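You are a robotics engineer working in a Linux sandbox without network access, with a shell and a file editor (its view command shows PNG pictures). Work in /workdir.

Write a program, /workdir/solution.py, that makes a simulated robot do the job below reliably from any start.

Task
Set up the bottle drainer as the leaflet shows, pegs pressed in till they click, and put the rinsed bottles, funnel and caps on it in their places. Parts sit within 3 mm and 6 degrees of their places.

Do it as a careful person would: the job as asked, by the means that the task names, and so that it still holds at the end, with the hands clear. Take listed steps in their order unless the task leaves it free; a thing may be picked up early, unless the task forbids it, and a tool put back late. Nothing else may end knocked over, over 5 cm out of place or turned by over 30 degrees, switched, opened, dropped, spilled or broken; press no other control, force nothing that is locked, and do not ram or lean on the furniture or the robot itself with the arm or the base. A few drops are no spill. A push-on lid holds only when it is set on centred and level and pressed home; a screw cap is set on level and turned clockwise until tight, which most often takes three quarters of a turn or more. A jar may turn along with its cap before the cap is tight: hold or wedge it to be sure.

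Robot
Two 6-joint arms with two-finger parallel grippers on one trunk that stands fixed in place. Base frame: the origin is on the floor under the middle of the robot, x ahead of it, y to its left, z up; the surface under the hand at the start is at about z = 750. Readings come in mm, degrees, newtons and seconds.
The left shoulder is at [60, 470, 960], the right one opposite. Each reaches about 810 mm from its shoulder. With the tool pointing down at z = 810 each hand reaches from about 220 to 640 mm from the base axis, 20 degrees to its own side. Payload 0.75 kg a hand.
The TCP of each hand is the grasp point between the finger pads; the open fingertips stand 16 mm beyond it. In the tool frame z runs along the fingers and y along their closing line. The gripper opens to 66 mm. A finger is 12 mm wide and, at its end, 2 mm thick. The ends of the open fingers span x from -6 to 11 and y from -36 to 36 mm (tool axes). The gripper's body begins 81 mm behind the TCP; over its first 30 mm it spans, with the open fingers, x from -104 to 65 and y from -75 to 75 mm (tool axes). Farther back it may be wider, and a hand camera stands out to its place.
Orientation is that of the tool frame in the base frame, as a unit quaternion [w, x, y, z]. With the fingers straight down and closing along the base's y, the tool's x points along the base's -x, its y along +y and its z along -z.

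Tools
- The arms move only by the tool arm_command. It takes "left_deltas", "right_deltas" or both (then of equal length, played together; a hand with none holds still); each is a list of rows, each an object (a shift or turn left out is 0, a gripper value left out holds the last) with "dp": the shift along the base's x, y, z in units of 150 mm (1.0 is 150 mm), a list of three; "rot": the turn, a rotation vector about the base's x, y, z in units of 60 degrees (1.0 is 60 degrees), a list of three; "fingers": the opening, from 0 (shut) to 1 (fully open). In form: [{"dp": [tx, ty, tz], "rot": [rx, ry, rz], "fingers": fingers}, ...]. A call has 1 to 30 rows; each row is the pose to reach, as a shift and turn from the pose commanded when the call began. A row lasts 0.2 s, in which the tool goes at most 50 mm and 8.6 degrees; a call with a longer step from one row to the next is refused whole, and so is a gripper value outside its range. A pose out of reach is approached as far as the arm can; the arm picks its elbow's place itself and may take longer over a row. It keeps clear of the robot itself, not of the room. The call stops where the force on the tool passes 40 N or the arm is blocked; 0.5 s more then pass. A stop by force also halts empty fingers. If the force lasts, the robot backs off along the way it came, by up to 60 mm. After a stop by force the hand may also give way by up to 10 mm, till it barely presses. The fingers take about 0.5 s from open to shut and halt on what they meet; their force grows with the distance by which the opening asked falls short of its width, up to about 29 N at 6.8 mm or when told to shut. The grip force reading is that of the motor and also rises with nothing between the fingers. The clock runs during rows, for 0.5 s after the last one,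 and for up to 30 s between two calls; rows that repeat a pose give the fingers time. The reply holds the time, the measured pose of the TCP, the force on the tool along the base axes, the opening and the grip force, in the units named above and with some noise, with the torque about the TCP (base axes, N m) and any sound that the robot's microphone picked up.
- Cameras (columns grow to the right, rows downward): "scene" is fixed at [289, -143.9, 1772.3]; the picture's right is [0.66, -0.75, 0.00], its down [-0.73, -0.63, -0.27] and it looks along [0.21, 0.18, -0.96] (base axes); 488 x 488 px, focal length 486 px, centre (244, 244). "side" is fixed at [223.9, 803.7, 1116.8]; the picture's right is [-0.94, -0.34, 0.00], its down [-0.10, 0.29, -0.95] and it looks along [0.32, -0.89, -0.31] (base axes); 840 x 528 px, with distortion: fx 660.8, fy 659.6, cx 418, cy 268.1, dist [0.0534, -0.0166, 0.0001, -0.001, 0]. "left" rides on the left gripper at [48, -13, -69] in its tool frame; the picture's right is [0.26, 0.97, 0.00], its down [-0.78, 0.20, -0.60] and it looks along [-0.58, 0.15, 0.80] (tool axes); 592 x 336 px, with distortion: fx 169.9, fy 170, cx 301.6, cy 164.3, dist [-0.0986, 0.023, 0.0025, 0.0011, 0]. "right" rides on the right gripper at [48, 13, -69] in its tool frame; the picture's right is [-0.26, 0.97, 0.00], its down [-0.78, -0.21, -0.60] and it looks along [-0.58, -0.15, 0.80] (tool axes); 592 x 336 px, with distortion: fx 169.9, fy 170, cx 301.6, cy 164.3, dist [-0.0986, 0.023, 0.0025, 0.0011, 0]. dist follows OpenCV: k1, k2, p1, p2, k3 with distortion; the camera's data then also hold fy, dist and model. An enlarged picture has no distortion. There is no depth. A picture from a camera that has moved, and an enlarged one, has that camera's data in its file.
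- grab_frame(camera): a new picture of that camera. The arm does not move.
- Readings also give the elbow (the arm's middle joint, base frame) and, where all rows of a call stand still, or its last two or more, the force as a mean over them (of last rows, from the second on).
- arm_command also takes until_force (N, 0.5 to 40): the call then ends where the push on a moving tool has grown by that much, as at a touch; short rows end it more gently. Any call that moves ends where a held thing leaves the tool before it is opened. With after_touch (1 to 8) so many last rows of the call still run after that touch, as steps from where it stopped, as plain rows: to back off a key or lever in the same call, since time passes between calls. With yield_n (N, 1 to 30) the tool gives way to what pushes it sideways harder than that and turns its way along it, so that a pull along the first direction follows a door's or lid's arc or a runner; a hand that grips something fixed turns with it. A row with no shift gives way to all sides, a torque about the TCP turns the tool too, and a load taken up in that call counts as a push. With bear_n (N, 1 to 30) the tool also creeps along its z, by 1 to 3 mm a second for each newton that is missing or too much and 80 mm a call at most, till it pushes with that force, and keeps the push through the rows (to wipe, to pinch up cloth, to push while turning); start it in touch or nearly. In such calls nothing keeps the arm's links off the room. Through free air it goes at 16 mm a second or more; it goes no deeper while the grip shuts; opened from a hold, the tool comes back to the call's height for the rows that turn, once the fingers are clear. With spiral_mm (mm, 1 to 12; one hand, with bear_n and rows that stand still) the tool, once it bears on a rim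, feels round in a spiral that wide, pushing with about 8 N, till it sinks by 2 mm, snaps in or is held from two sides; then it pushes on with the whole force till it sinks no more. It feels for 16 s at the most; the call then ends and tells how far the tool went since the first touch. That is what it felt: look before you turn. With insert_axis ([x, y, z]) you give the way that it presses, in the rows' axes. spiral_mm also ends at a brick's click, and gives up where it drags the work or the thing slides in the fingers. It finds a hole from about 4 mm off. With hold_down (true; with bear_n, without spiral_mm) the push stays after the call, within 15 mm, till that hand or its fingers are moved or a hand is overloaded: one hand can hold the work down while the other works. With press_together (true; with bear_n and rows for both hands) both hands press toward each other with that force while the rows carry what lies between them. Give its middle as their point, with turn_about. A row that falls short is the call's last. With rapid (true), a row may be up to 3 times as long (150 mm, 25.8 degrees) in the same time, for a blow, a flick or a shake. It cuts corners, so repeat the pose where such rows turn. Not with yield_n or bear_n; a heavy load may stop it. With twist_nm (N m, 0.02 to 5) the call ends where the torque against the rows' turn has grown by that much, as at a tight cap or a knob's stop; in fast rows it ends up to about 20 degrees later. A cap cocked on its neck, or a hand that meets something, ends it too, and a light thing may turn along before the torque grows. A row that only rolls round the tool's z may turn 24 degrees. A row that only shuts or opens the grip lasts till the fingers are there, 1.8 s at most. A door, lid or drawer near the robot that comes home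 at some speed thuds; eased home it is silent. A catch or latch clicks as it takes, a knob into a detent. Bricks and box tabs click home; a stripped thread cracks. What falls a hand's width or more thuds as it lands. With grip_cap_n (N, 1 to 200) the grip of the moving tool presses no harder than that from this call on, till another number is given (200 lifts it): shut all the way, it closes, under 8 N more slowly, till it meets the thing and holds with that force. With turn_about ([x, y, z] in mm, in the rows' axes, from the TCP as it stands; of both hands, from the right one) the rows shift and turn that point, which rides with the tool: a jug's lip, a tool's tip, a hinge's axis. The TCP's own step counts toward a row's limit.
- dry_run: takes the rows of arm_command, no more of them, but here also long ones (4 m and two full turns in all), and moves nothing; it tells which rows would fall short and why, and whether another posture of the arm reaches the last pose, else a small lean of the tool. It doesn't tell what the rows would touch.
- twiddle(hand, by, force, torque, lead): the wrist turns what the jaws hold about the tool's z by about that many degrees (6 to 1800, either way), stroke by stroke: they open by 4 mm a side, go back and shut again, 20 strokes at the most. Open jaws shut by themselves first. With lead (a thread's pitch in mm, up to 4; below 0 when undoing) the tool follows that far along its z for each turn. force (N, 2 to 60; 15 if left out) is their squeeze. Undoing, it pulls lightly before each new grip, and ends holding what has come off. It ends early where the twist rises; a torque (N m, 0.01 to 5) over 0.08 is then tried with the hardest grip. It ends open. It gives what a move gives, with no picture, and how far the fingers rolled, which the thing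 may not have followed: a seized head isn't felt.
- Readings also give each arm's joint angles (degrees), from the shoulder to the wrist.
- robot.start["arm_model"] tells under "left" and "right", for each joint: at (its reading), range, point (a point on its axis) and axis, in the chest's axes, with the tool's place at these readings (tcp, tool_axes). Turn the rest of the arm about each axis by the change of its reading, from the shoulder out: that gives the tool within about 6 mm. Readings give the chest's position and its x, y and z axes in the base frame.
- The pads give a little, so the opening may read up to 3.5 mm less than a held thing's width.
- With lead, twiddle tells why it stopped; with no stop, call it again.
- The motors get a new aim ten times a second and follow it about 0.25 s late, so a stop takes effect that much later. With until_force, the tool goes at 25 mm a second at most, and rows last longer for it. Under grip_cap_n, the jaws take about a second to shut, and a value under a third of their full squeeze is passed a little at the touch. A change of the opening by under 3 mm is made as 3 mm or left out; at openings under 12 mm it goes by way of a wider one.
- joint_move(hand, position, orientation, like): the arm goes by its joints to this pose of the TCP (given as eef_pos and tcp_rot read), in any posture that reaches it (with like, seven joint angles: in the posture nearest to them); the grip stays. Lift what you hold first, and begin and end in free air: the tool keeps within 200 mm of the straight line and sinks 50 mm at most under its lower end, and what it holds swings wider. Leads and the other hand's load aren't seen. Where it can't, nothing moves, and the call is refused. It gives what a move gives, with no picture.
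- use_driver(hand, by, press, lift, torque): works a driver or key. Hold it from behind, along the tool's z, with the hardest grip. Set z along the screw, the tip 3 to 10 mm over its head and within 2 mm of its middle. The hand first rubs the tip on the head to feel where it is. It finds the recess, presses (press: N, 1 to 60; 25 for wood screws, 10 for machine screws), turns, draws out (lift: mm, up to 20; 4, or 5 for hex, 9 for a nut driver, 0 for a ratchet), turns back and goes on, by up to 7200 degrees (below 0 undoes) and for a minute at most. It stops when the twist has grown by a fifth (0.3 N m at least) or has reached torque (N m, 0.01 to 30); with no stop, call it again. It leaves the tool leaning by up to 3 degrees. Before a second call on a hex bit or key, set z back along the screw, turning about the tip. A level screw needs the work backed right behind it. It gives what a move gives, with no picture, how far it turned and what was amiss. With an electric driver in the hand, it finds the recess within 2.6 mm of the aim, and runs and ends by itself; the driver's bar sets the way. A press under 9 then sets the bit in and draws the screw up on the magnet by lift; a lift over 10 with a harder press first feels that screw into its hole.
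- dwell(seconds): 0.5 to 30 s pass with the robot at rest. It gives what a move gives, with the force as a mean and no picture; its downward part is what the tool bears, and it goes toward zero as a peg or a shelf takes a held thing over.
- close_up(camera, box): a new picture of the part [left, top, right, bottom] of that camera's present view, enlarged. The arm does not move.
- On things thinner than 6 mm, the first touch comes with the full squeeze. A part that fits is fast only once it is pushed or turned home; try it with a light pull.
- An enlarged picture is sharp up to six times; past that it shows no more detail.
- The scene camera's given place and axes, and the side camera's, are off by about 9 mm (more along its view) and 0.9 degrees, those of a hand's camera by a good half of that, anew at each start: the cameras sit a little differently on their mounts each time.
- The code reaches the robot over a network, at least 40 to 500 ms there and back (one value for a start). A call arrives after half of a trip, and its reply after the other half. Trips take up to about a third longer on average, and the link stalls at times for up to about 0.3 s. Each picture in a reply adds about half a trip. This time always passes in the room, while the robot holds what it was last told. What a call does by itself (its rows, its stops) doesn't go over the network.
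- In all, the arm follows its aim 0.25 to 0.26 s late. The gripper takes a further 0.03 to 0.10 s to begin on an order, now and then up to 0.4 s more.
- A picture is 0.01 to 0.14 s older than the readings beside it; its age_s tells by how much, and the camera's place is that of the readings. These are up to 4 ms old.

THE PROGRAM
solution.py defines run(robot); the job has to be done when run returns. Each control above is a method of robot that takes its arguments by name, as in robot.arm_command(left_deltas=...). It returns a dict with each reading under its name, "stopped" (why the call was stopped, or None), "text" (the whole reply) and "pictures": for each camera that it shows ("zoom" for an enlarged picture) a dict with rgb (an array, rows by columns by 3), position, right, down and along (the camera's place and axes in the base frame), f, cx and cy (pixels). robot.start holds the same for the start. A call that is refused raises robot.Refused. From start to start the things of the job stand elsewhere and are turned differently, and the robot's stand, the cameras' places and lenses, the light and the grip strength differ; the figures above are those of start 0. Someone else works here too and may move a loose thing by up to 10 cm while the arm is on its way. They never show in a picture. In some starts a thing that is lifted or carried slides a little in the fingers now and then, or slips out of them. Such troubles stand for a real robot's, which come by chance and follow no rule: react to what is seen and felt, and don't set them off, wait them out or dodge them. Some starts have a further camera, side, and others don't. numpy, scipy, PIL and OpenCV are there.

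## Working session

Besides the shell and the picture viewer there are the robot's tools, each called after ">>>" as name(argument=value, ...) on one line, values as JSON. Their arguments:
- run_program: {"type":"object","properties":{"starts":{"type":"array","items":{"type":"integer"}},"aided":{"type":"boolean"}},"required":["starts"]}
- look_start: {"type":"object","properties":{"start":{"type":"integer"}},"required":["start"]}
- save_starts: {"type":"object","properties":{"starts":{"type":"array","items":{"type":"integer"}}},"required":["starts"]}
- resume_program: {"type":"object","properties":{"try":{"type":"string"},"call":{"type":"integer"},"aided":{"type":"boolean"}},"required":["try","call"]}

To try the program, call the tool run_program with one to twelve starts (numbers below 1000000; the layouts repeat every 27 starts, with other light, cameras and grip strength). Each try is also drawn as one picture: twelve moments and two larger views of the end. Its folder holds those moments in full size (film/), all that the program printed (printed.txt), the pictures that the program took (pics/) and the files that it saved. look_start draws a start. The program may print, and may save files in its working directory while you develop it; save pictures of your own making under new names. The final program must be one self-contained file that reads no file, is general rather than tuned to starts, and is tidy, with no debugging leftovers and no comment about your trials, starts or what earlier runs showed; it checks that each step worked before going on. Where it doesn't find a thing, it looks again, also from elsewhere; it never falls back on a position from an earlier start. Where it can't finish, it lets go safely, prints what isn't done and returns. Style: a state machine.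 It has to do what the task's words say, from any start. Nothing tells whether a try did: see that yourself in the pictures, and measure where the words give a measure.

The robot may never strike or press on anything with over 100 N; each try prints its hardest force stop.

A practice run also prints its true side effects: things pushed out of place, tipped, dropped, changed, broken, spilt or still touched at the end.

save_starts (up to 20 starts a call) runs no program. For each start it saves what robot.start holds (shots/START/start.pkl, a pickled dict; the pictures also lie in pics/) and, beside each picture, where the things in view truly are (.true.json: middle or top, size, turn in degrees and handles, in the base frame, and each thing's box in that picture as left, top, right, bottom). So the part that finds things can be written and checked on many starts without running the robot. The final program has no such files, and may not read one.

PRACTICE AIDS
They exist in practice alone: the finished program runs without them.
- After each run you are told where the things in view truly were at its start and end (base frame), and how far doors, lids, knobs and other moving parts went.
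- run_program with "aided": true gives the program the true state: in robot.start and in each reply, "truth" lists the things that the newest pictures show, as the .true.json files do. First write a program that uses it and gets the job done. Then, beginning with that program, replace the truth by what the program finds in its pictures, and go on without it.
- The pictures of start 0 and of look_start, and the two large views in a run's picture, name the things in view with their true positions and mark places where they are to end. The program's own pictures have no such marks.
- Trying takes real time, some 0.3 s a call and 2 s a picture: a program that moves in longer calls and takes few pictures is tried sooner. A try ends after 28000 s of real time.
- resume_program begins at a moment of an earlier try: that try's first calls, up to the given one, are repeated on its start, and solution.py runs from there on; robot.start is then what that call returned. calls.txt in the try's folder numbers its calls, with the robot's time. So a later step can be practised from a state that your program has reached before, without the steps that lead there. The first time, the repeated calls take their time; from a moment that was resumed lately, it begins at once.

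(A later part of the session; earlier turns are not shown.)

```bash
cd /workdir; ls; ls runs | tail -20; wc -l src/*; cat runs/035_start150/trace.txt | head -300
```

```text
dev
pics
runs
shots
solution.py
src
start0
v
034_start136
034_start137
034_start138
034_start139
034_start140
034_start147
034_start153
034_start154
035_start141
035_start142
035_start143
035_start144
035_start145
035_start146
035_start148
035_start149
035_start150
035_start151
035_start160
035_start180
   104 src/a_geometry.py
   210 src/b_shapes.py
   302 src/c_vision.py
   260 src/d_arm.py
   495 src/e_plan.py
   240 src/f_eyes.py
   484 src/g_job.py
  2095 total
[0 0] == start None  cpu 1
[4 8] == survey None  cpu 1
[5 8]     fit#0 DRAINER white ['scene'] sup 1.00/568 [-2.1 -1.3  7.6 -0.7 -0.2 -2. ]
[6 8]     fit#1 DRAINER white ['scene'] sup 1.00/568 [-0.   0.   0.2 -0.2  0.  -0. ]
[9 8]     fit#2 BOTTLE_TRAY black ['scene'] sup 0.99/160 [-1.2  3.1 -0.8 -0.5 -0.2 -0.3]
[9 8]     fit#3 BOTTLE_TRAY black ['scene'] sup 0.99/160 [ 1.5  3.1 -0.7 -0.5 -0.2  2.7]
[9 8]     fit#4 BOTTLE_TRAY black ['scene'] sup 0.99/160 [-1.2  3.1 -0.8 -0.5 -0.2 -3.3]
[9 8]     fit#5 PARTS_TRAY blue ['scene'] sup 0.88/160 [ 1.3  1.8 -3.6 -0.3 -0.4 -1.3]
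[9 8]     fit#6 PARTS_TRAY blue ['scene'] sup 0.88/160 [ 1.3  1.8 -3.6 -0.3 -0.4  1.7]
[9 8]     fit#7 PARTS_TRAY blue ['scene'] sup 0.88/160 [ 1.3  1.8 -3.6 -0.2 -0.4 -4.3]
[9 8]     fit#8 HOLDER black ['scene'] sup 0.72/160 [ 0.6 -0.8  0.1  0.  -0.2  0.6]
[9 8]     fit#9 RAIL teal ['scene'] sup 1.00/136 [-1.1 -1.1 -0.1  0.   0.2  1.8]
[9 8]     fit#10 RAIL teal ['scene'] sup 1.00/136 [-1.1 -1.1 -0.1  0.   0.2  1.8]
[9 8]     fit#11 RAIL teal ['scene'] sup 0.69/134 [-0.2 -3.4 -0.1 -0.   0.2  1.8]
[9 8]     fit#12 RAIL teal ['scene'] sup 0.69/134 [-0.2 -3.4 -0.1 -0.   0.2  1.8]
[9 8]     fit#13 RAIL teal ['scene'] sup 0.65/134 [-1.9  0.2 -0.1 -0.   0.2  1.8]
[9 8]     fit#14 RAIL teal ['scene'] sup 0.65/134 [-1.9  0.2 -0.1 -0.   0.2  1.8]
[9 8]     fit#15 FUNNEL red ['scene'] sup 0.99/152 [ 1.3 -2.2  0.  -0.1 -0.  -0. ]
[9 8]     fit#16 FUNNEL red ['scene'] sup 0.14/186 [ 5.6 -3.   0.  -0.  -0.  -0. ]
[9 8]     fit#17 FUNNEL red ['scene'] sup 0.11/151 [-2.7  1.3 -0.  -0.  -0.  -0. ]
[9 8]     fit#18 BIG_BOTTLE green ['scene'] sup 1.00/187 [-1.1 -1.2 -0.   0.   0.1 -0.1]
[9 8]     fit#19 BIG_BOTTLE green ['scene'] sup 0.58/188 [-2.2 -1.1 -0.   0.   0.  -0.2]
[9 8]     fit#20 BIG_BOTTLE green ['scene'] sup 1.00/187 [ -1.1   4.8   0.    0.    0.1 -12.1]
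[9 8]     fit#21 BIG_BOTTLE green ['scene'] sup 0.50/187 [ -1.    4.8   0.    0.    0.1 -11.5]
[9 8]     fit#22 BIG_BOTTLE green ['scene'] sup 0.33/188 [-8.3 -1.2 -0.   0.  -0.  -0.2]
[9 8]     fit#23 BIG_BOTTLE green ['scene'] sup 1.00/187 [ 0.9 -1.2  0.   0.   0.  11.8]
[9 8]     fit#24 BIG_BOTTLE pink ['scene'] sup 0.99/189 [-0.7 -0.7 -0.   0.   0.1 -0.1]
[9 8]     fit#25 BIG_BOTTLE pink ['scene'] sup 0.57/188 [-2.1 -0.6 -0.   0.   0.  -0.2]
[9 8]     fit#26 BIG_BOTTLE pink ['scene'] sup 0.99/189 [ -2.8   5.4   0.    0.    0.2 -12.1]
[9 8]     fit#27 BIG_BOTTLE pink ['scene'] sup 0.52/189 [ -1.3   5.3   0.    0.    0.1 -11.8]
[9 8]     fit#28 BIG_BOTTLE pink ['scene'] sup 0.49/158 [ 0.2  2.9  0.   0.  -0.   5.3]
[9 8]     fit#29 BIG_BOTTLE pink ['scene'] sup 0.30/188 [ 2.5  4.5  0.   0.  -0.  -2.6]
[9 8]     fit#30 SMALL_BOTTLE purple ['scene'] sup 0.95/184 [-0.1 -0.2  0.  -0.   0.  -0.3]
[9 8]     fit#31 SMALL_BOTTLE purple ['scene'] sup 0.95/184 [-0.1 -1.6 -0.  -0.  -0.  11.6]
[9 8]     fit#32 SMALL_BOTTLE purple ['scene'] sup 0.42/185 [-0.1  0.9 -0.  -0.   0.   1.7]
[9 8]     fit#33 SMALL_BOTTLE purple ['scene'] sup 0.44/182 [-0.3 -1.9  0.   0.   0.1 -2.5]
[9 8]     fit#34 SMALL_BOTTLE purple ['scene'] sup 0.46/185 [-0.  -0.2  0.   0.  -0.  -0.4]
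[9 8]     fit#35 SMALL_BOTTLE purple ['scene'] sup 0.95/185 [ -0.1   1.2   0.   -0.    0.1 -12.2]
[9 8]     fit#36 SMALL_BOTTLE orange ['scene'] sup 1.00/184 [-1.2 -0.1 -0.  -0.   0.1 -0.2]
[9 8]     fit#37 SMALL_BOTTLE orange ['scene'] sup 0.98/184 [-1.2 -1.5 -0.   0.   0.  11.7]
[9 8]     fit#38 SMALL_BOTTLE orange ['scene'] sup 0.49/184 [-1.2  1.3 -0.  -0.  -0.   1.1]
[9 8]     fit#39 SMALL_BOTTLE orange ['scene'] sup 0.49/182 [ 0.1 -2.2  0.   0.   0.1 -1.4]
[9 8]     fit#40 SMALL_BOTTLE orange ['scene'] sup 0.57/183 [ 0.2 -0.1  0.   0.  -0.  -0.3]
[9 8]     fit#41 SMALL_BOTTLE orange ['scene'] sup 1.00/184 [ -1.2   2.7   0.   -0.    0.1 -12.2]
[9 8]     fit#42 SMALL_BOTTLE yellow ['scene'] sup 1.00/184 [-1.  -0.1 -0.   0.   0.  -0.2]
[9 8]     fit#43 SMALL_BOTTLE yellow ['scene'] sup 0.54/183 [-1.1  2.3 -0.  -0.  -0.   1.7]
[9 8]     fit#44 SMALL_BOTTLE yellow ['scene'] sup 1.00/184 [ -1.    2.7   0.    0.    0.1 -12.1]
[9 8]     fit#45 SMALL_BOTTLE yellow ['scene'] sup 1.00/184 [-1.  -1.5 -0.   0.  -0.  11.7]
[9 8]     fit#46 SMALL_BOTTLE yellow ['scene'] sup 0.49/185 [-1.   4.8  0.  -0.   0.  -9.4]
[9 8]     fit#47 SMALL_BOTTLE yellow ['scene'] sup 0.46/185 [-0.2 -1.3 -0.   0.  -0.  -0.1]
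[9 8]     fit#48 CAP pale ['scene'] sup 0.94/103 [-0.4 -0.3 -0.  -0.  -0.1 -0. ]
[9 8]     fit#49 CAP pale ['scene'] sup 0.89/104 [-0.6 -0.3 -0.  -0.  -0.1 -0. ]
[9 8]     fit#50 CAP pale ['scene'] sup 0.90/103 [-0.1  0.1 -0.   0.  -0.1  0. ]
[9 8]     fit#51 CAP pale ['scene'] sup 0.89/104 [-0.6 -0.3 -0.  -0.  -0.1 -0. ]
[9 8]     fit#52 CAP pale ['scene'] sup 0.90/103 [-0.1  0.1 -0.   0.  -0.1  0. ]
[9 8]     fit#53 CAP pale ['scene'] sup 0.92/103 [-0.  -0.3 -0.  -0.  -0.1 -0. ]
[9 8]     fit#54 CAP pale ['scene'] sup 0.89/104 [-0.6 -0.3 -0.  -0.  -0.1 -0. ]
[9 8]     fit#55 CAP pale ['scene'] sup 0.90/103 [-0.1  0.1 -0.   0.  -0.1  0. ]
[9 8]     fit#56 CAP pale ['scene'] sup 0.96/104 [-0.3 -0.2 -0.   0.1 -0.1  0. ]
[9 8]     fit#57 CAP pale ['scene'] sup 0.89/104 [-0.6 -0.3 -0.  -0.  -0.1 -0. ]
[9 8]     fit#58 CAP pale ['scene'] sup 0.90/103 [-0.1  0.1 -0.   0.  -0.1  0. ]
[9 8]     fit#59 CAP pale ['scene'] sup 0.65/106 [ 2.   0.6  0.  -0.   0.   0. ]
[9 8]     fit#60 CAP pale ['scene'] sup 0.89/104 [-0.6 -0.3 -0.  -0.  -0.1 -0. ]
[9 8]     fit#61 CAP pale ['scene'] sup 0.65/106 [ 2.   0.6  0.  -0.   0.   0. ]
[9 8]   found cap rail[ 521 -424  768] funnel[627  73 787] green bottle[619 146 771] pink bottle[620 221 771] purple bottle[464  72 770] orange bottle[464 147 770] yellow bottle[464 222 770] cap 1[ 456 -474  763] cap 2[ 458 -522  763] cap 3[ 415 -257  759] cap 4[ 437 -422  763] cap 5[ 453 -372  763]
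[9 8] == calibrate None  cpu 4
[11 17]     fit#62 DRAINER white ['right'] sup 0.28/541 [-5.4 -5.6  9.   1.3 -2.4  0.6]
[11 17]     fit#63 DRAINER white ['right'] sup 1.00/543 [ -3.2 -20.9  10.9   1.5   0.3   0.6]
[13 22]     fit#64 DRAINER white ['right'] sup 1.00/561 [-0.3  6.6  3.4 -0.6  0.2 -0.2]
[15 26]     fit#65 DRAINER white ['right'] sup 1.00/534 [ 0.4  0.3  0.2 -0.2  0.2 -0.2]
[17 30]     fit#66 DRAINER white ['right'] sup 1.00/529 [ 0.9 -0.   0.4 -0.2 -0.  -0. ]
[19 34]     fit#67 DRAINER white ['right'] sup 1.00/537 [-0.5 -0.5  0.4 -0.1  0.1 -0. ]
[21 39]     fit#68 DRAINER white ['right'] sup 1.00/560 [ 0.3 -0.2 -0.4 -0.1 -0.1 -0.1]
[24 49]     fit#69 DRAINER white ['left'] sup 1.00/558 [-0.7  2.4 12.4 -1.7 -1.3  0.5]
[26 52]     fit#70 DRAINER white ['left'] sup 1.00/550 [-0.2 -1.   1.3 -0.1  0.1 -0.1]
[28 58]     fit#71 DRAINER white ['left'] sup 1.00/504 [ 0.6  0.8 -0.8 -0.2 -0.  -0.5]
[30 62]     fit#72 DRAINER white ['left'] sup 1.00/556 [ 0.3 -1.7 -0.5 -0.1 -0.2 -0.1]
[32 66]     fit#73 DRAINER white ['left'] sup 1.00/537 [-0.2 -0.3 -0.1 -0.1  0.  -0.1]
[35 75]     fit#74 DRAINER white ['left'] sup 0.32/487 [ 4.1 11.1 -8.7 -3.  -1.2 -1.1]
[35 75]     fit#75 DRAINER white ['left'] sup 0.31/487 [ 6.9 11.1 -8.7 -3.  -1.2 -1.1]
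[35 75]     fit#76 DRAINER white ['left'] sup 0.32/487 [12.6  8.3 -8.7 -3.  -1.3 -5. ]
[35 75]     fit#77 DRAINER white ['left'] sup 0.34/489 [ 10.5   9.  -11.9  -0.3  -0.6   3.7]
[35 75]     fit#78 DRAINER white ['left'] sup 1.00/443 [ 2.1  0.4 -6.8 -0.4  2.3 -1.2]
[35 75]   errors [ 0.67  0.25 -0.16 -1.14 -0.32  0.74  0.9  -3.65  5.24  0.12 -0.06 -0.02 -0.05  0.99  0.74 -0.21 -0.18] [-0.26  0.05 -0.09  1.73  1.39 -2.06 -2.42  1.98  3.86 -0.17 -0.08 -0.12  0.05 -0.99  0.02  0.23 -0.13] deck [ 590.04 -101.7   770.5 ] -1.5972804416838113
[35 75] == survey None  cpu 9
[37 81]     fit#79 DRAINER white ['scene'] sup 1.00/568 [-0.1  0.   0.   0.  -0.   0. ]
[38 81]     fit#80 DRAINER white ['scene'] sup 1.00/568 [ 0.1  0.  -0.   0.   0.  -0. ]
[41 81]     fit#81 BOTTLE_TRAY black ['scene'] sup 0.99/160 [-0.4  2.9 -0.8 -0.5 -0.2  0.1]
[41 81]     fit#82 BOTTLE_TRAY black ['scene'] sup 0.99/160 [-0.4  2.9 -0.8 -0.5 -0.2 -2.9]
[41 81]     fit#83 BOTTLE_TRAY black ['scene'] sup 0.99/160 [-0.4  2.9 -0.8 -0.5 -0.2  3.1]
[41 81]     fit#84 PARTS_TRAY blue ['scene'] sup 0.85/160 [ 0.3  1.3 -3.3 -0.3 -0.5 -0.9]
[41 81]     fit#85 PARTS_TRAY blue ['scene'] sup 0.85/160 [ 0.3  1.3 -3.3 -0.3 -0.4  2.1]
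[41 81]     fit#86 PARTS_TRAY blue ['scene'] sup 0.85/160 [ 0.3  1.3 -3.3 -0.3 -0.5 -3.9]
[41 81]     fit#87 HOLDER black ['scene'] sup 0.62/160 [ 0.2 -0.8  0.1  0.  -0.2  0.1]
[41 81]     fit#88 RAIL teal ['scene'] sup 1.00/136 [-1.4  0.9 -0.1  0.   0.2  2.2]
[41 81]     fit#89 RAIL teal ['scene'] sup 1.00/136 [-1.4  0.9 -0.1  0.   0.2  2.2]
[41 81]     fit#90 RAIL teal ['scene'] sup 0.65/134 [-2.3  1.9 -0.1 -0.   0.2  2.2]
[41 81]     fit#91 RAIL teal ['scene'] sup 0.65/134 [-2.3  1.9 -0.1 -0.   0.2  2.2]
[41 81]     fit#92 RAIL teal ['scene'] sup 0.68/134 [-0.4  1.5 -0.1 -0.   0.2  2.2]
[41 81]     fit#93 RAIL teal ['scene'] sup 0.68/134 [-0.4  1.5 -0.1 -0.   0.2  2.2]
[41 81]     fit#94 FUNNEL red ['scene'] sup 0.99/154 [ 1.  -1.8 -0.  -0.1 -0.1 -0. ]
[41 81]     fit#95 FUNNEL red ['scene'] sup 0.17/185 [ 6.3 -1.1  0.   0.   0.  -0. ]
[41 81]     fit#96 FUNNEL red ['scene'] sup 0.11/154 [-1.4 -7.6 -0.  -0.  -0.  -0. ]
[41 81]     fit#97 BIG_BOTTLE green ['scene'] sup 0.99/186 [-1.  -0.9 -0.   0.   0.1  0.3]
[41 81]     fit#98 BIG_BOTTLE green ['scene'] sup 0.58/186 [-2.5 -0.9  0.   0.   0.   0.3]
[41 81]     fit#99 BIG_BOTTLE green ['scene'] sup 0.99/186 [ -1.    5.1   0.    0.    0.1 -11.7]
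[41 81]     fit#100 BIG_BOTTLE green ['scene'] sup 0.54/187 [ -1.    3.1   0.    0.    0.1 -11.7]
[41 81]     fit#101 BIG_BOTTLE green ['scene'] sup 0.37/187 [-10.3  -0.8  -0.    0.   -0.    0.2]
[41 81]     fit#102 BIG_BOTTLE green ['scene'] sup 0.28/186 [-0.8  1.  -0.  -0.   0.  -1.9]
[41 81]     fit#103 BIG_BOTTLE pink ['scene'] sup 1.00/188 [-1.2 -0.4 -0.   0.   0.1  0.3]
[41 81]     fit#104 BIG_BOTTLE pink ['scene'] sup 0.57/187 [-0.4 -0.4  0.   0.   0.   0.2]
[41 81]     fit#105 BIG_BOTTLE pink ['scene'] sup 0.57/188 [  0.4   5.6   0.    0.    0.1 -11.6]
[41 81]     fit#106 BIG_BOTTLE pink ['scene'] sup 1.00/188 [ -1.2   5.6   0.    0.    0.1 -11.7]
[41 81]     fit#107 BIG_BOTTLE pink ['scene'] sup 0.32/147 [-3.2 -2.  -0.  -0.   0.   5. ]
[41 81]     fit#108 BIG_BOTTLE pink ['scene'] sup 0.31/187 [ 3.9  5.6  0.   0.   0.  -2.1]
[41 81]     fit#109 SMALL_BOTTLE purple ['scene'] sup 0.95/185 [-0.  -1.  -0.  -0.   0.   0.2]
[41 81]     fit#110 SMALL_BOTTLE purple ['scene'] sup 0.95/184 [-0.  -1.  -0.  -0.  -0.  12.1]
[41 81]     fit#111 SMALL_BOTTLE purple ['scene'] sup 0.44/185 [-0.2  0.3 -0.   0.  -0.   2.4]
[41 81]     fit#112 SMALL_BOTTLE purple ['scene'] sup 0.46/183 [-0.2 -1.   0.   0.  -0.   0.3]
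[41 81]     fit#113 SMALL_BOTTLE purple ['scene'] sup 0.49/183 [-0.4 -1.9  0.   0.   0.1 -1. ]
[41 81]     fit#114 SMALL_BOTTLE purple ['scene'] sup 0.95/185 [ -0.    0.4   0.   -0.    0.1 -11.7]
[41 81]     fit#115 SMALL_BOTTLE orange ['scene'] sup 0.99/184 [-0.3 -0.9 -0.   0.   0.   0.2]
[41 81]     fit#116 SMALL_BOTTLE orange ['scene'] sup 0.99/184 [-0.3 -0.9 -0.   0.  -0.  12.2]
[41 81]     fit#117 SMALL_BOTTLE orange ['scene'] sup 0.48/184 [-0.2  1.3 -0.  -0.  -0.   2.5]
[41 81]     fit#118 SMALL_BOTTLE orange ['scene'] sup 0.99/184 [ -1.7   1.9   0.   -0.    0.1 -11.7]
[41 81]     fit#119 SMALL_BOTTLE orange ['scene'] sup 0.54/183 [-0.2 -0.9 -0.   0.  -0.   0.1]
[41 81]     fit#120 SMALL_BOTTLE orange ['scene'] sup 0.48/183 [-0.5 -1.6  0.   0.   0.1 -1.1]
[41 81]     fit#121 SMALL_BOTTLE yellow ['scene'] sup 0.99/184 [-0.6 -0.9 -0.  -0.   0.   0.2]
[41 81]     fit#122 SMALL_BOTTLE yellow ['scene'] sup 0.54/184 [-0.6  1.6 -0.  -0.  -0.   2.3]
[41 81]     fit#123 SMALL_BOTTLE yellow ['scene'] sup 0.99/184 [ -2.    3.3   0.   -0.    0.1 -11.7]
[41 81]     fit#124 SMALL_BOTTLE yellow ['scene'] sup 0.52/184 [-0.5  5.5  0.  -0.   0.  -9. ]
[41 81]     fit#125 SMALL_BOTTLE yellow ['scene'] sup 0.99/184 [-0.6 -0.9 -0.  -0.   0.  12.1]
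[41 81]     fit#126 SMALL_BOTTLE yellow ['scene'] sup 0.54/185 [-0.5 -0.9 -0.  -0.  -0.  -0.1]
[41 81]     fit#127 CAP pale ['scene'] sup 0.97/104 [-0.9 -0.2 -0.   0.  -0.1  0. ]
[41 81]     fit#128 CAP pale ['scene'] sup 0.94/104 [-0.2 -0.3 -0.  -0.  -0.1 -0. ]
[41 81]     fit#129 CAP pale ['scene'] sup 0.96/103 [ 0.   0.1 -0.   0.  -0.1  0. ]
[41 81]     fit#130 CAP pale ['scene'] sup 0.94/104 [-0.2 -0.3 -0.  -0.  -0.1 -0. ]
[41 81]     fit#131 CAP pale ['scene'] sup 0.96/103 [ 0.   0.1 -0.   0.  -0.1  0. ]
[41 81]     fit#132 CAP pale ['scene'] sup 0.88/104 [-0.8 -0.1 -0.  -0.  -0.1 -0. ]
[41 81]     fit#133 CAP pale ['scene'] sup 0.94/104 [-0.2 -0.3 -0.  -0.  -0.1 -0. ]
[41 81]     fit#134 CAP pale ['scene'] sup 0.88/104 [-0.8 -0.1 -0.  -0.  -0.1 -0. ]
[41 81]     fit#135 CAP pale ['scene'] sup 0.95/104 [-0.4 -0.4 -0.   0.1 -0.   0. ]
[41 81]     fit#136 CAP pale ['scene'] sup 0.94/104 [-0.2 -0.3 -0.  -0.  -0.1 -0. ]
[41 81]     fit#137 CAP pale ['scene'] sup 0.88/104 [-0.8 -0.1 -0.  -0.  -0.1 -0. ]
[41 81]     fit#138 CAP pale ['scene'] sup 0.88/104 [-0.8 -0.1 -0.  -0.  -0.1 -0. ]
[41 81]   found cap rail[ 521 -400  768] funnel[624  97 787] green bottle[616 170 771] pink bottle[615 245 771] purple bottle[461  94 770] orange bottle[460 170 770] yellow bottle[460 245 770] cap 1[ 457 -451  763] cap 2[ 437 -400  763] cap 3[ 414 -234  759] cap 4[ 459 -499  763] cap 5[ 453 -349  763]
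[41 81] == draw_near None  cpu 11
[42 92]     settle right 1 err [-1.63  0.26 -0.93  0.08  0.01 -0.08] q [ 35.  47.  66.  15.  59. -60.]
[44 96]     settle right 2 err [-1.45  0.1  -2.25 -0.15  0.25 -0.05] q [ 35.  47.  66.  15.  59. -59.]
[45 98]     steer right err [ 1.19  1.62  5.08  0.16 -0.37  0.06]
[46 100]     gripped right 0.0 N 23.9
[46 100] TROUBLE draw_near None the fingers did not close on the wall of the drainer
[46 100] == recover None  cpu 11
[51 105]     fit#139 DRAINER white ['scene'] sup 0.31/326 [-3.4 10.9  0.  -0.  -0.   8.2]
[51 105]     fit#140 DRAINER white ['scene'] sup 1.00/249 [-1.1  0.1  0.   0.   0.   0.1]
[52 105]     fit#141 DRAINER white ['scene'] sup 0.99/257 [ 0.1 -0.1 -0.  -0.   0.   0. ]
[52 105] == survey None  cpu 11
[54 110]     fit#142 DRAINER white ['scene'] sup 1.00/568 [-0.1 -0.   0.   0.   0.  -0. ]
[55 110]     fit#143 DRAINER white ['scene'] sup 1.00/568 [ 0.1 -0.  -0.  -0.   0.  -0. ]
[58 110]     fit#144 BOTTLE_TRAY black ['scene'] sup 0.98/160 [-0.4  2.9 -0.7 -0.5 -0.2  0.1]
[58 110]     fit#145 BOTTLE_TRAY black ['scene'] sup 0.98/160 [-0.4  2.9 -0.7 -0.5 -0.2 -2.9]
[58 110]     fit#146 BOTTLE_TRAY black ['scene'] sup 0.98/160 [-0.4  2.9 -0.7 -0.5 -0.2  3.1]
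[58 110]     fit#147 PARTS_TRAY blue ['scene'] sup 0.84/160 [ 0.4  1.3 -3.3 -0.3 -0.4 -0.9]
[58 110]     fit#148 PARTS_TRAY blue ['scene'] sup 0.84/160 [ 0.4  1.3 -3.3 -0.3 -0.4  2.1]
[58 110]     fit#149 PARTS_TRAY blue ['scene'] sup 0.84/160 [ 0.4  1.3 -3.3 -0.3 -0.4 -3.9]
[58 110]     fit#150 HOLDER black ['scene'] sup 0.62/160 [ 0.2 -0.8  0.1  0.  -0.2  0.2]
[58 110]     fit#151 RAIL teal ['scene'] sup 1.00/136 [-1.4  0.9 -0.1  0.   0.2  2.2]
[58 110]     fit#152 RAIL teal ['scene'] sup 1.00/136 [-1.4  0.9 -0.1  0.   0.2  2.2]
[58 110]     fit#153 RAIL teal ['scene'] sup 0.64/134 [-2.3  1.8 -0.1 -0.   0.2  2.2]
[58 110]     fit#154 RAIL teal ['scene'] sup 0.64/134 [-2.3  1.8 -0.1 -0.   0.2  2.2]
[58 110]     fit#155 RAIL teal ['scene'] sup 0.68/134 [-0.4  1.3 -0.1 -0.   0.2  2.2]
[58 110]     fit#156 RAIL teal ['scene'] sup 0.68/134 [-0.4  1.3 -0.1 -0.   0.2  2.2]
[58 110]     fit#157 FUNNEL red ['scene'] sup 0.99/152 [ 1.  -1.8 -0.  -0.1 -0.1 -0. ]
[58 110]     fit#158 FUNNEL red ['scene'] sup 0.14/188 [ 4.9 -4.3 -0.   0.  -0.   0. ]
[58 110]     fit#159 FUNNEL red ['scene'] sup 0.12/154 [-1.3 -5.7 -0.  -0.   0.   0. ]
[58 110]     fit#160 BIG_BOTTLE green ['scene'] sup 0.99/186 [-1.  -0.9 -0.   0.   0.1  0.3]
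[58 110]     fit#161 BIG_BOTTLE green ['scene'] sup 0.56/186 [-2.5 -0.9  0.   0.   0.   0.3]
[58 110]     fit#162 BIG_BOTTLE green ['scene'] sup 1.00/186 [ -1.    5.1   0.    0.    0.1 -11.7]
[58 110]     fit#163 BIG_BOTTLE green ['scene'] sup 0.53/186 [ -0.9   3.1   0.    0.    0.1 -11.7]
[58 110]     fit#164 BIG_BOTTLE green ['scene'] sup 0.35/187 [-11.   -0.8  -0.    0.   -0.    0.2]
[58 110]     fit#165 BIG_BOTTLE green ['scene'] sup 0.27/187 [-0.8  0.9 -0.  -0.   0.  -1.9]
[58 110]     fit#166 BIG_BOTTLE pink ['scene'] sup 0.99/188 [-1.2 -0.4 -0.   0.   0.1  0.3]
[58 110]     fit#167 BIG_BOTTLE pink ['scene'] sup 0.56/188 [-0.4 -0.4  0.   0.   0.   0.2]
[58 110]     fit#168 BIG_BOTTLE pink ['scene'] sup 0.99/188 [ -1.3   5.6   0.    0.    0.1 -11.7]
[58 110]     fit#169 BIG_BOTTLE pink ['scene'] sup 0.58/188 [  0.4   5.6   0.    0.    0.1 -11.6]
[58 110]     fit#170 BIG_BOTTLE pink ['scene'] sup 0.31/155 [ 0.7  0.7 -0.   0.  -0.   3.7]
[58 110]     fit#171 BIG_BOTTLE pink ['scene'] sup 0.37/165 [-3.5  0.9 -0.  -0.   0.  -0.8]
[58 110]     fit#172 SMALL_BOTTLE purple ['scene'] sup 0.94/185 [-0.  -1.  -0.  -0.   0.   0.2]
[58 110]     fit#173 SMALL_BOTTLE purple ['scene'] sup 0.94/184 [-0.1 -1.  -0.  -0.  -0.  12.1]
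[58 110]     fit#174 SMALL_BOTTLE purple ['scene'] sup 0.43/184 [-0.2  0.2 -0.  -0.   0.   2.4]
[58 110]     fit#175 SMALL_BOTTLE purple ['scene'] sup 0.45/183 [-0.2 -1.   0.   0.  -0.   0.1]
[58 110]     fit#176 SMALL_BOTTLE purple ['scene'] sup 0.48/183 [-0.4 -1.9  0.   0.   0.  -1. ]
[58 110]     fit#177 SMALL_BOTTLE purple ['scene'] sup 0.94/185 [ -0.    0.4   0.   -0.    0.1 -11.7]
[58 110]     fit#178 SMALL_BOTTLE orange ['scene'] sup 0.99/184 [-0.3 -0.9 -0.   0.   0.   0.3]
[58 110]     fit#179 SMALL_BOTTLE orange ['scene'] sup 0.99/184 [-0.3 -0.9 -0.   0.  -0.  12.2]
[58 110]     fit#180 SMALL_BOTTLE orange ['scene'] sup 0.48/186 [-0.2  1.4 -0.  -0.  -0.   2.4]
[58 110]     fit#181 SMALL_BOTTLE orange ['scene'] sup 0.99/184 [ -1.7   1.9   0.   -0.    0.1 -11.7]
[58 110]     fit#182 SMALL_BOTTLE orange ['scene'] sup 0.57/183 [-0.1 -0.9 -0.   0.  -0.   0. ]
[58 110]     fit#183 SMALL_BOTTLE orange ['scene'] sup 0.52/183 [-0.5 -1.6  0.   0.   0.1 -1.1]
[58 110]     fit#184 SMALL_BOTTLE yellow ['scene'] sup 0.99/184 [-0.6 -0.9 -0.  -0.   0.   0.2]
[58 110]     fit#185 SMALL_BOTTLE yellow ['scene'] sup 0.55/184 [-0.6  1.8 -0.  -0.  -0.   2.1]
[58 110]     fit#186 SMALL_BOTTLE yellow ['scene'] sup 0.99/184 [ -2.    3.3   0.   -0.    0.1 -11.7]
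[58 110]     fit#187 SMALL_BOTTLE yellow ['scene'] sup 0.51/185 [-0.5  5.6  0.  -0.   0.  -9.1]
[58 110]     fit#188 SMALL_BOTTLE yellow ['scene'] sup 0.99/184 [-0.6 -0.9 -0.   0.   0.  12.2]
[58 110]     fit#189 SMALL_BOTTLE yellow ['scene'] sup 0.53/185 [-0.4 -0.9 -0.  -0.  -0.  -0.2]
[58 110]     fit#190 CAP pale ['scene'] sup 0.97/104 [-0.9 -0.2 -0.   0.  -0.1  0. ]
[58 110]     fit#191 CAP pale ['scene'] sup 0.94/104 [-0.1 -0.3 -0.  -0.  -0.1 -0. ]
[58 110]     fit#192 CAP pale ['scene'] sup 0.88/104 [-0.8 -0.1 -0.  -0.  -0.1 -0. ]
[58 110]     fit#193 CAP pale ['scene'] sup 0.94/104 [-0.1 -0.3 -0.  -0.  -0.1 -0. ]
[58 110]     fit#194 CAP pale ['scene'] sup 0.88/104 [-0.8 -0.1 -0.  -0.  -0.1 -0. ]
[58 110]     fit#195 CAP pale ['scene'] sup 0.95/103 [ 0.   0.1 -0.   0.  -0.1  0. ]
[58 110]     fit#196 CAP pale ['scene'] sup 0.94/104 [-0.1 -0.3 -0.  -0.  -0.1 -0. ]
[58 110]     fit#197 CAP pale ['scene'] sup 0.88/104 [-0.8 -0.1 -0.  -0.  -0.1 -0. ]
[58 110]     fit#198 CAP pale ['scene'] sup 0.96/104 [-0.4 -0.4 -0.   0.1 -0.1  0. ]
[58 110]     fit#199 CAP pale ['scene'] sup 0.94/104 [-0.1 -0.3 -0.  -0.  -0.1 -0. ]
[58 110]     fit#200 CAP pale ['scene'] sup 0.88/104 [-0.8 -0.1 -0.  -0.  -0.1 -0. ]
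[58 110]     fit#201 CAP pale ['scene'] sup 0.88/104 [-0.8 -0.1 -0.  -0.  -0.1 -0. ]
[58 110]     fit#202 CAP pale ['scene'] sup 0.66/106 [ 4.7  0.5  0.  -0.   0.   0. ]
[58 110]   found cap rail[ 521 -400  768] funnel[624  97 787] green bottle[616 170 771] pink bottle[615 245 771] purple bottle[461  94 770] orange bottle[460 170 770] yellow bottle[460 245 770] cap 1[ 457 -451  763] cap 2[ 437 -400  763] cap 3[ 414 -234  759] cap 4[ 459 -499  763] cap 5[ 453 -349  763]
[58 110] == draw_near None  cpu 14
[59 120]     settle right 1 err [ 0.83 -0.1   0.23  0.17 -0.07 -0.27] q [ 37.  40.  79.  17.  54. -68.]
[61 125]     settle right 2 err [ 0.81  0.54  1.02  0.07  0.17 -0.04] q [ 37.  40.  79.  17.  55. -68.]
[62 127]     steer right err [-0.27  0.04 -0.1   0.05  0.39  0.12]
[63 128]     gripped right 10.2 N 31.4
[67 136] == survey None  cpu 15
[69 140]     fit#203 DRAINER white ['scene'] sup 0.38/568 [ 4.8 -2.7  0.   0.  -0.  -0. ]
[69 140]     fit#204 DRAINER white ['scene'] sup 1.00/562 [-0.6  0.9  0.   0.   0.  -0. ]
[70 140]     fit#205 DRAINER white ['scene'] sup 1.00/562 [ 0. -0. -0. -0.  0.  0.]
[73 140]     fit#206 BOTTLE_TRAY black ['scene'] sup 0.98/160 [-0.4  2.9 -0.7 -0.5 -0.2  0.1]
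[73 140]     fit#207 BOTTLE_TRAY black ['scene'] sup 0.98/160 [-0.4  2.9 -0.7 -0.5 -0.2 -2.9]
[73 140]     fit#208 BOTTLE_TRAY black ['scene'] sup 0.98/160 [-0.4  2.9 -0.7 -0.5 -0.2  3.1]
[73 140]     fit#209 PARTS_TRAY blue ['scene'] sup 0.85/160 [ 0.3  1.3 -3.3 -0.3 -0.5 -0.9]
[73 140]     fit#210 PARTS_TRAY blue ['scene'] sup 0.85/160 [ 0.4  1.3 -3.3 -0.3 -0.4  2.1]
[73 140]     fit#211 PARTS_TRAY blue ['scene'] sup 0.85/160 [ 0.3  1.3 -3.3 -0.3 -0.5 -3.9]
[73 140]     fit#212 HOLDER black ['scene'] sup 0.62/160 [ 0.1 -0.8  0.1  0.  -0.2  0.1]
[73 140]     fit#213 RAIL teal ['scene'] sup 1.00/136 [-1.4  0.9 -0.1  0.   0.2  2.2]
[73 140]     fit#214 RAIL teal ['scene'] sup 1.00/136 [-1.4  0.9 -0.1  0.   0.2  2.2]
[73 140]     fit#215 RAIL teal ['scene'] sup 0.64/134 [-2.3  1.7 -0.1 -0.   0.2  2.2]
[73 140]     fit#216 RAIL teal ['scene'] sup 0.64/134 [-2.3  1.7 -0.1 -0.   0.2  2.2]
[73 140]     fit#217 RAIL teal ['scene'] sup 0.68/134 [-0.3 -1.5 -0.1 -0.   0.2  2.2]
[73 140]     fit#218 RAIL teal ['scene'] sup 0.68/134 [-0.3 -1.5 -0.1 -0.   0.2  2.2]
[73 140]     fit#219 FUNNEL red ['scene'] sup 0.99/152 [ 1.  -1.8 -0.  -0.1 -0.1 -0. ]
[73 140]     fit#220 FUNNEL red ['scene'] sup 0.12/189 [ 4.9 -4.4 -0.   0.  -0.   0. ]
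[73 140]     fit#221 FUNNEL red ['scene'] sup 0.09/145 [-2.9 -1.2 -0.   0.   0.  -0. ]
[73 140]     fit#222 BIG_BOTTLE green ['scene'] sup 0.99/186 [-1.  -0.9 -0.   0.   0.1  0.3]
[73 140]     fit#223 BIG_BOTTLE green ['scene'] sup 0.57/187 [-2.2 -0.9  0.   0.   0.   0.3]
[73 140]     fit#224 BIG_BOTTLE green ['scene'] sup 0.99/186 [ -1.    5.1   0.    0.    0.1 -11.7]
[73 140]     fit#225 BIG_BOTTLE green ['scene'] sup 0.53/187 [ -0.9   3.1   0.    0.    0.1 -11.7]
[73 140]     fit#226 BIG_BOTTLE green ['scene'] sup 0.32/187 [-8.8 -0.8 -0.   0.  -0.   0.2]
[73 140]     fit#227 BIG_BOTTLE green ['scene'] sup 0.24/186 [-0.8  0.9 -0.  -0.   0.  -2. ]
[73 140]     fit#228 BIG_BOTTLE pink ['scene'] sup 0.99/188 [-1.2 -0.4 -0.   0.   0.1  0.3]
[73 140]     fit#229 BIG_BOTTLE pink ['scene'] sup 0.57/188 [-0.4 -0.4  0.   0.   0.   0.2]
[73 140]     fit#230 BIG_BOTTLE pink ['scene'] sup 0.99/188 [ -1.2   5.6   0.    0.    0.1 -11.7]
[73 140]     fit#231 BIG_BOTTLE pink ['scene'] sup 0.58/190 [  0.3   5.6   0.    0.    0.1 -11.6]
[73 140]     fit#232 BIG_BOTTLE pink ['scene'] sup 0.32/157 [ 1.6  2.7  0.   0.  -0.   4.8]
[73 140]     fit#233 BIG_BOTTLE pink ['scene'] sup 0.37/165 [-3.5  0.9 -0.  -0.  -0.  -0.8]
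[73 140]     fit#234 SMALL_BOTTLE purple ['scene'] sup 0.93/184 [-0.1 -1.  -0.  -0.   0.   0.2]
[73 140]     fit#235 SMALL_BOTTLE purple ['scene'] sup 0.95/184 [-0.1 -1.  -0.  -0.  -0.  12.1]
[73 140]     fit#236 SMALL_BOTTLE purple ['scene'] sup 0.44/185 [-0.2  0.3 -0.  -0.  -0.   2.4]
[73 140]     fit#237 SMALL_BOTTLE purple ['scene'] sup 0.45/183 [-0.2 -1.   0.   0.  -0.   0. ]
[73 140]     fit#238 SMALL_BOTTLE purple ['scene'] sup 0.52/183 [-0.4 -1.9  0.   0.   0.  -1.1]
[73 140]     fit#239 SMALL_BOTTLE purple ['scene'] sup 0.93/185 [ -0.1   0.4   0.   -0.    0.1 -11.8]
[73 140]     fit#240 SMALL_BOTTLE orange ['scene'] sup 0.99/184 [-0.3 -0.9 -0.   0.   0.   0.2]
[73 140]     fit#241 SMALL_BOTTLE orange ['scene'] sup 1.00/184 [-0.3 -0.9 -0.   0.  -0.  12.2]
[73 140]     fit#242 SMALL_BOTTLE orange ['scene'] sup 0.47/186 [-0.2  1.4 -0.  -0.  -0.   2.4]
[73 140]     fit#243 SMALL_BOTTLE orange ['scene'] sup 1.00/184 [ -1.7   1.9   0.   -0.    0.1 -11.7]
[73 140]     fit#244 SMALL_BOTTLE orange ['scene'] sup 0.55/183 [-0.2 -0.9 -0.   0.  -0.  -0. ]
[73 140]     fit#245 SMALL_BOTTLE orange ['scene'] sup 0.50/184 [-0.5 -1.6  0.   0.   0.1 -1.1]
[73 140]     fit#246 SMALL_BOTTLE yellow ['scene'] sup 0.99/184 [-0.6 -0.9 -0.   0.   0.   0.2]
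[73 140]     fit#247 SMALL_BOTTLE yellow ['scene'] sup 0.54/184 [-0.6  1.6 -0.  -0.  -0.   2.4]
[73 140]     fit#248 SMALL_BOTTLE yellow ['scene'] sup 0.99/184 [ -2.    3.3   0.   -0.    0.1 -11.7]
[73 140]     fit#249 SMALL_BOTTLE yellow ['scene'] sup 0.51/185 [-0.5  5.6  0.  -0.   0.  -9.1]
[73 140]     fit#250 SMALL_BOTTLE yellow ['scene'] sup 0.99/184 [-0.6 -0.9 -0.   0.   0.  12.2]
[73 140]     fit#251 SMALL_BOTTLE yellow ['scene'] sup 0.55/185 [-0.5 -0.9 -0.  -0.  -0.   0.1]
[73 140]     fit#252 CAP pale ['scene'] sup 0.97/104 [-0.9 -0.2 -0.   0.  -0.1  0. ]
[73 140]     fit#253 CAP pale ['scene'] sup 0.94/104 [-0.1 -0.3 -0.  -0.  -0.1 -0. ]
[73 140]     fit#254 CAP pale ['scene'] sup 0.88/104 [-0.8 -0.1 -0.  -0.  -0.1 -0. ]
[73 140]     fit#255 CAP pale ['scene'] sup 0.94/104 [-0.1 -0.3 -0.  -0.  -0.1 -0. ]
[73 140]     fit#256 CAP pale ['scene'] sup 0.88/104 [-0.8 -0.1 -0.  -0.  -0.1 -0. ]
[73 140]     fit#257 CAP pale ['scene'] sup 0.95/103 [ 0.1  0.1 -0.   0.  -0.1  0. ]
[73 140]     fit#258 CAP pale ['scene'] sup 0.94/104 [-0.1 -0.3 -0.  -0.  -0.1 -0. ]
[73 140]     fit#259 CAP pale ['scene'] sup 0.88/104 [-0.8 -0.1 -0.  -0.  -0.1 -0. ]
[73 140]     fit#260 CAP pale ['scene'] sup 0.94/104 [-0.6  0.1 -0.   0.  -0.1  0. ]
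[73 140]     fit#261 CAP pale ['scene'] sup 0.94/104 [-0.1 -0.3 -0.  -0.  -0.1 -0. ]
[73 140]     fit#262 CAP pale ['scene'] sup 0.88/104 [-0.8 -0.1 -0.  -0.  -0.1 -0. ]
[73 140]     fit#263 CAP pale ['scene'] sup 0.88/104 [-0.8 -0.1 -0.  -0.  -0.1 -0. ]
[73 140]   found cap rail[ 521 -400  768] funnel[624  97 787] green bottle[616 170 771] pink bottle[615 245 771] purple bottle[461  94 770] orange bottle[460 170 770] yellow bottle[460 245 770] cap 1[ 457 -451  763] cap 2[ 437 -400  763] cap 3[ 403 -236  759] cap 4[ 459 -499  763] cap 5[ 453 -349  763]
[73 140] == fetch left long peg  cpu 17
[73 140]     plan cost 0.1 right h49 tilt45 head-45 roll0 
[74 152]     settle right 1 err [-0.54 -0.63 -0.2   0.17  0.28 -0.03] q [ 36.  38.  84. -51.  61. 107.]
[75 152]     fit#264 LONG_PEG teal ['right'] sup 0.97/163 [ 1.4  0.1  0.7  0.   0.  -0. ]
[76 154]     steer right err [-0.5  -1.91 -1.   -0.52  0.07 -0.12]
[77 156]     steer right err [ 2.54  1.66  1.   -0.1  -0.39  0.3 ]
[78 157]     gripped right 8.2 N 31.3
[79 158] == align left long peg right h49 tilt45 head-45 roll0 cpu 18
[81 166]     settle right 2 err [-0.31  0.16  0.35  0.06 -0.26  0.14] q [ 36.  48.  65.  43.  33. -60.]
[85 173]     fit#265 DRAINER white ['scene'] sup 0.99/245 [ 0.1  0.  -0.1 -0.   0.  -0. ]
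[85 173]     fit#266 DRAINER white ['left'] sup 1.00/520 [-0.7  0.4 -0.3 -0.   0.1 -0.1]
[85 173]     fit#267 DRAINER white ['right'] sup 0.96/88 [ 1.1  0.1 -0.7 -0.1  0.1 -0. ]
[85 173]     fit#268 LONG_PEG teal ['scene', 'left', 'right'] sup 0.95/243 [-0.9  0.4 -0.8 -0.8 -2.2 -0. ]
```

```bash
cd /workdir; grep -v "fit#" runs/035_start150/trace.txt | grep -v settle | grep -n -i -E "funnel|TROUBLE|relay|draw_near|Not done" | cut -c1-220 | head -60
```

```text
3:[9 8]   found cap rail[ 521 -424  768] funnel[627  73 787] green bottle[619 146 771] pink bottle[620 221 771] purple bottle[464  72 770] orange bottle[464 147 770] yellow bottle[464 222 770] cap 1[ 456 -474  763] cap 2
7:[41 81]   found cap rail[ 521 -400  768] funnel[624  97 787] green bottle[616 170 771] pink bottle[615 245 771] purple bottle[461  94 770] orange bottle[460 170 770] yellow bottle[460 245 770] cap 1[ 457 -451  763] cap
8:[41 81] == draw_near None  cpu 11
11:[46 100] TROUBLE draw_near None the fingers did not close on the wall of the drainer
14:[58 110]   found cap rail[ 521 -400  768] funnel[624  97 787] green bottle[616 170 771] pink bottle[615 245 771] purple bottle[461  94 770] orange bottle[460 170 770] yellow bottle[460 245 770] cap 1[ 457 -451  763] c
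15:[58 110] == draw_near None  cpu 14
19:[73 140]   found cap rail[ 521 -400  768] funnel[624  97 787] green bottle[616 170 771] pink bottle[615 245 771] purple bottle[461  94 770] orange bottle[460 170 770] yellow bottle[460 245 770] cap 1[ 457 -451  763] c
158:[282 451] == fetch funnel  cpu 30
163:[289 468] == relay funnel left h60 tilt60 head0 roll0 cpu 32
165:[296 491] == fetch funnel  cpu 36
170:[303 506] == relay funnel left h61 tilt40 head-0 roll180 cpu 38
172:[308 520] == fetch funnel  cpu 41
177:[314 534] == relay funnel left h51 tilt30 head15 roll0 cpu 43
179:[320 551] == seek funnel  cpu 45
180:[325 560] == fetch funnel  cpu 45
185:[331 572] == relay funnel left h51 tilt31 head45 roll0 cpu 47
187:[337 590] == seek funnel  cpu 50
188:[341 592] == fetch funnel  cpu 50
193:[348 609] == relay funnel left h60 tilt40 head105 roll180 cpu 52
195:[354 631] == seek funnel  cpu 55
196:[358 635] == fetch funnel  cpu 55
201:[364 648] == relay funnel left h49 tilt50 head180 roll0 cpu 57
203:[370 669] == seek funnel  cpu 60
204:[374 672] == fetch funnel  cpu 60
209:[380 685] == relay funnel left h60 tilt50 head165 roll0 cpu 62
211:[385 699] == seek funnel  cpu 64
212:[389 702] == fetch funnel  cpu 65
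217:[395 714] == relay funnel left h51 tilt50 head-105 roll0 cpu 66
```

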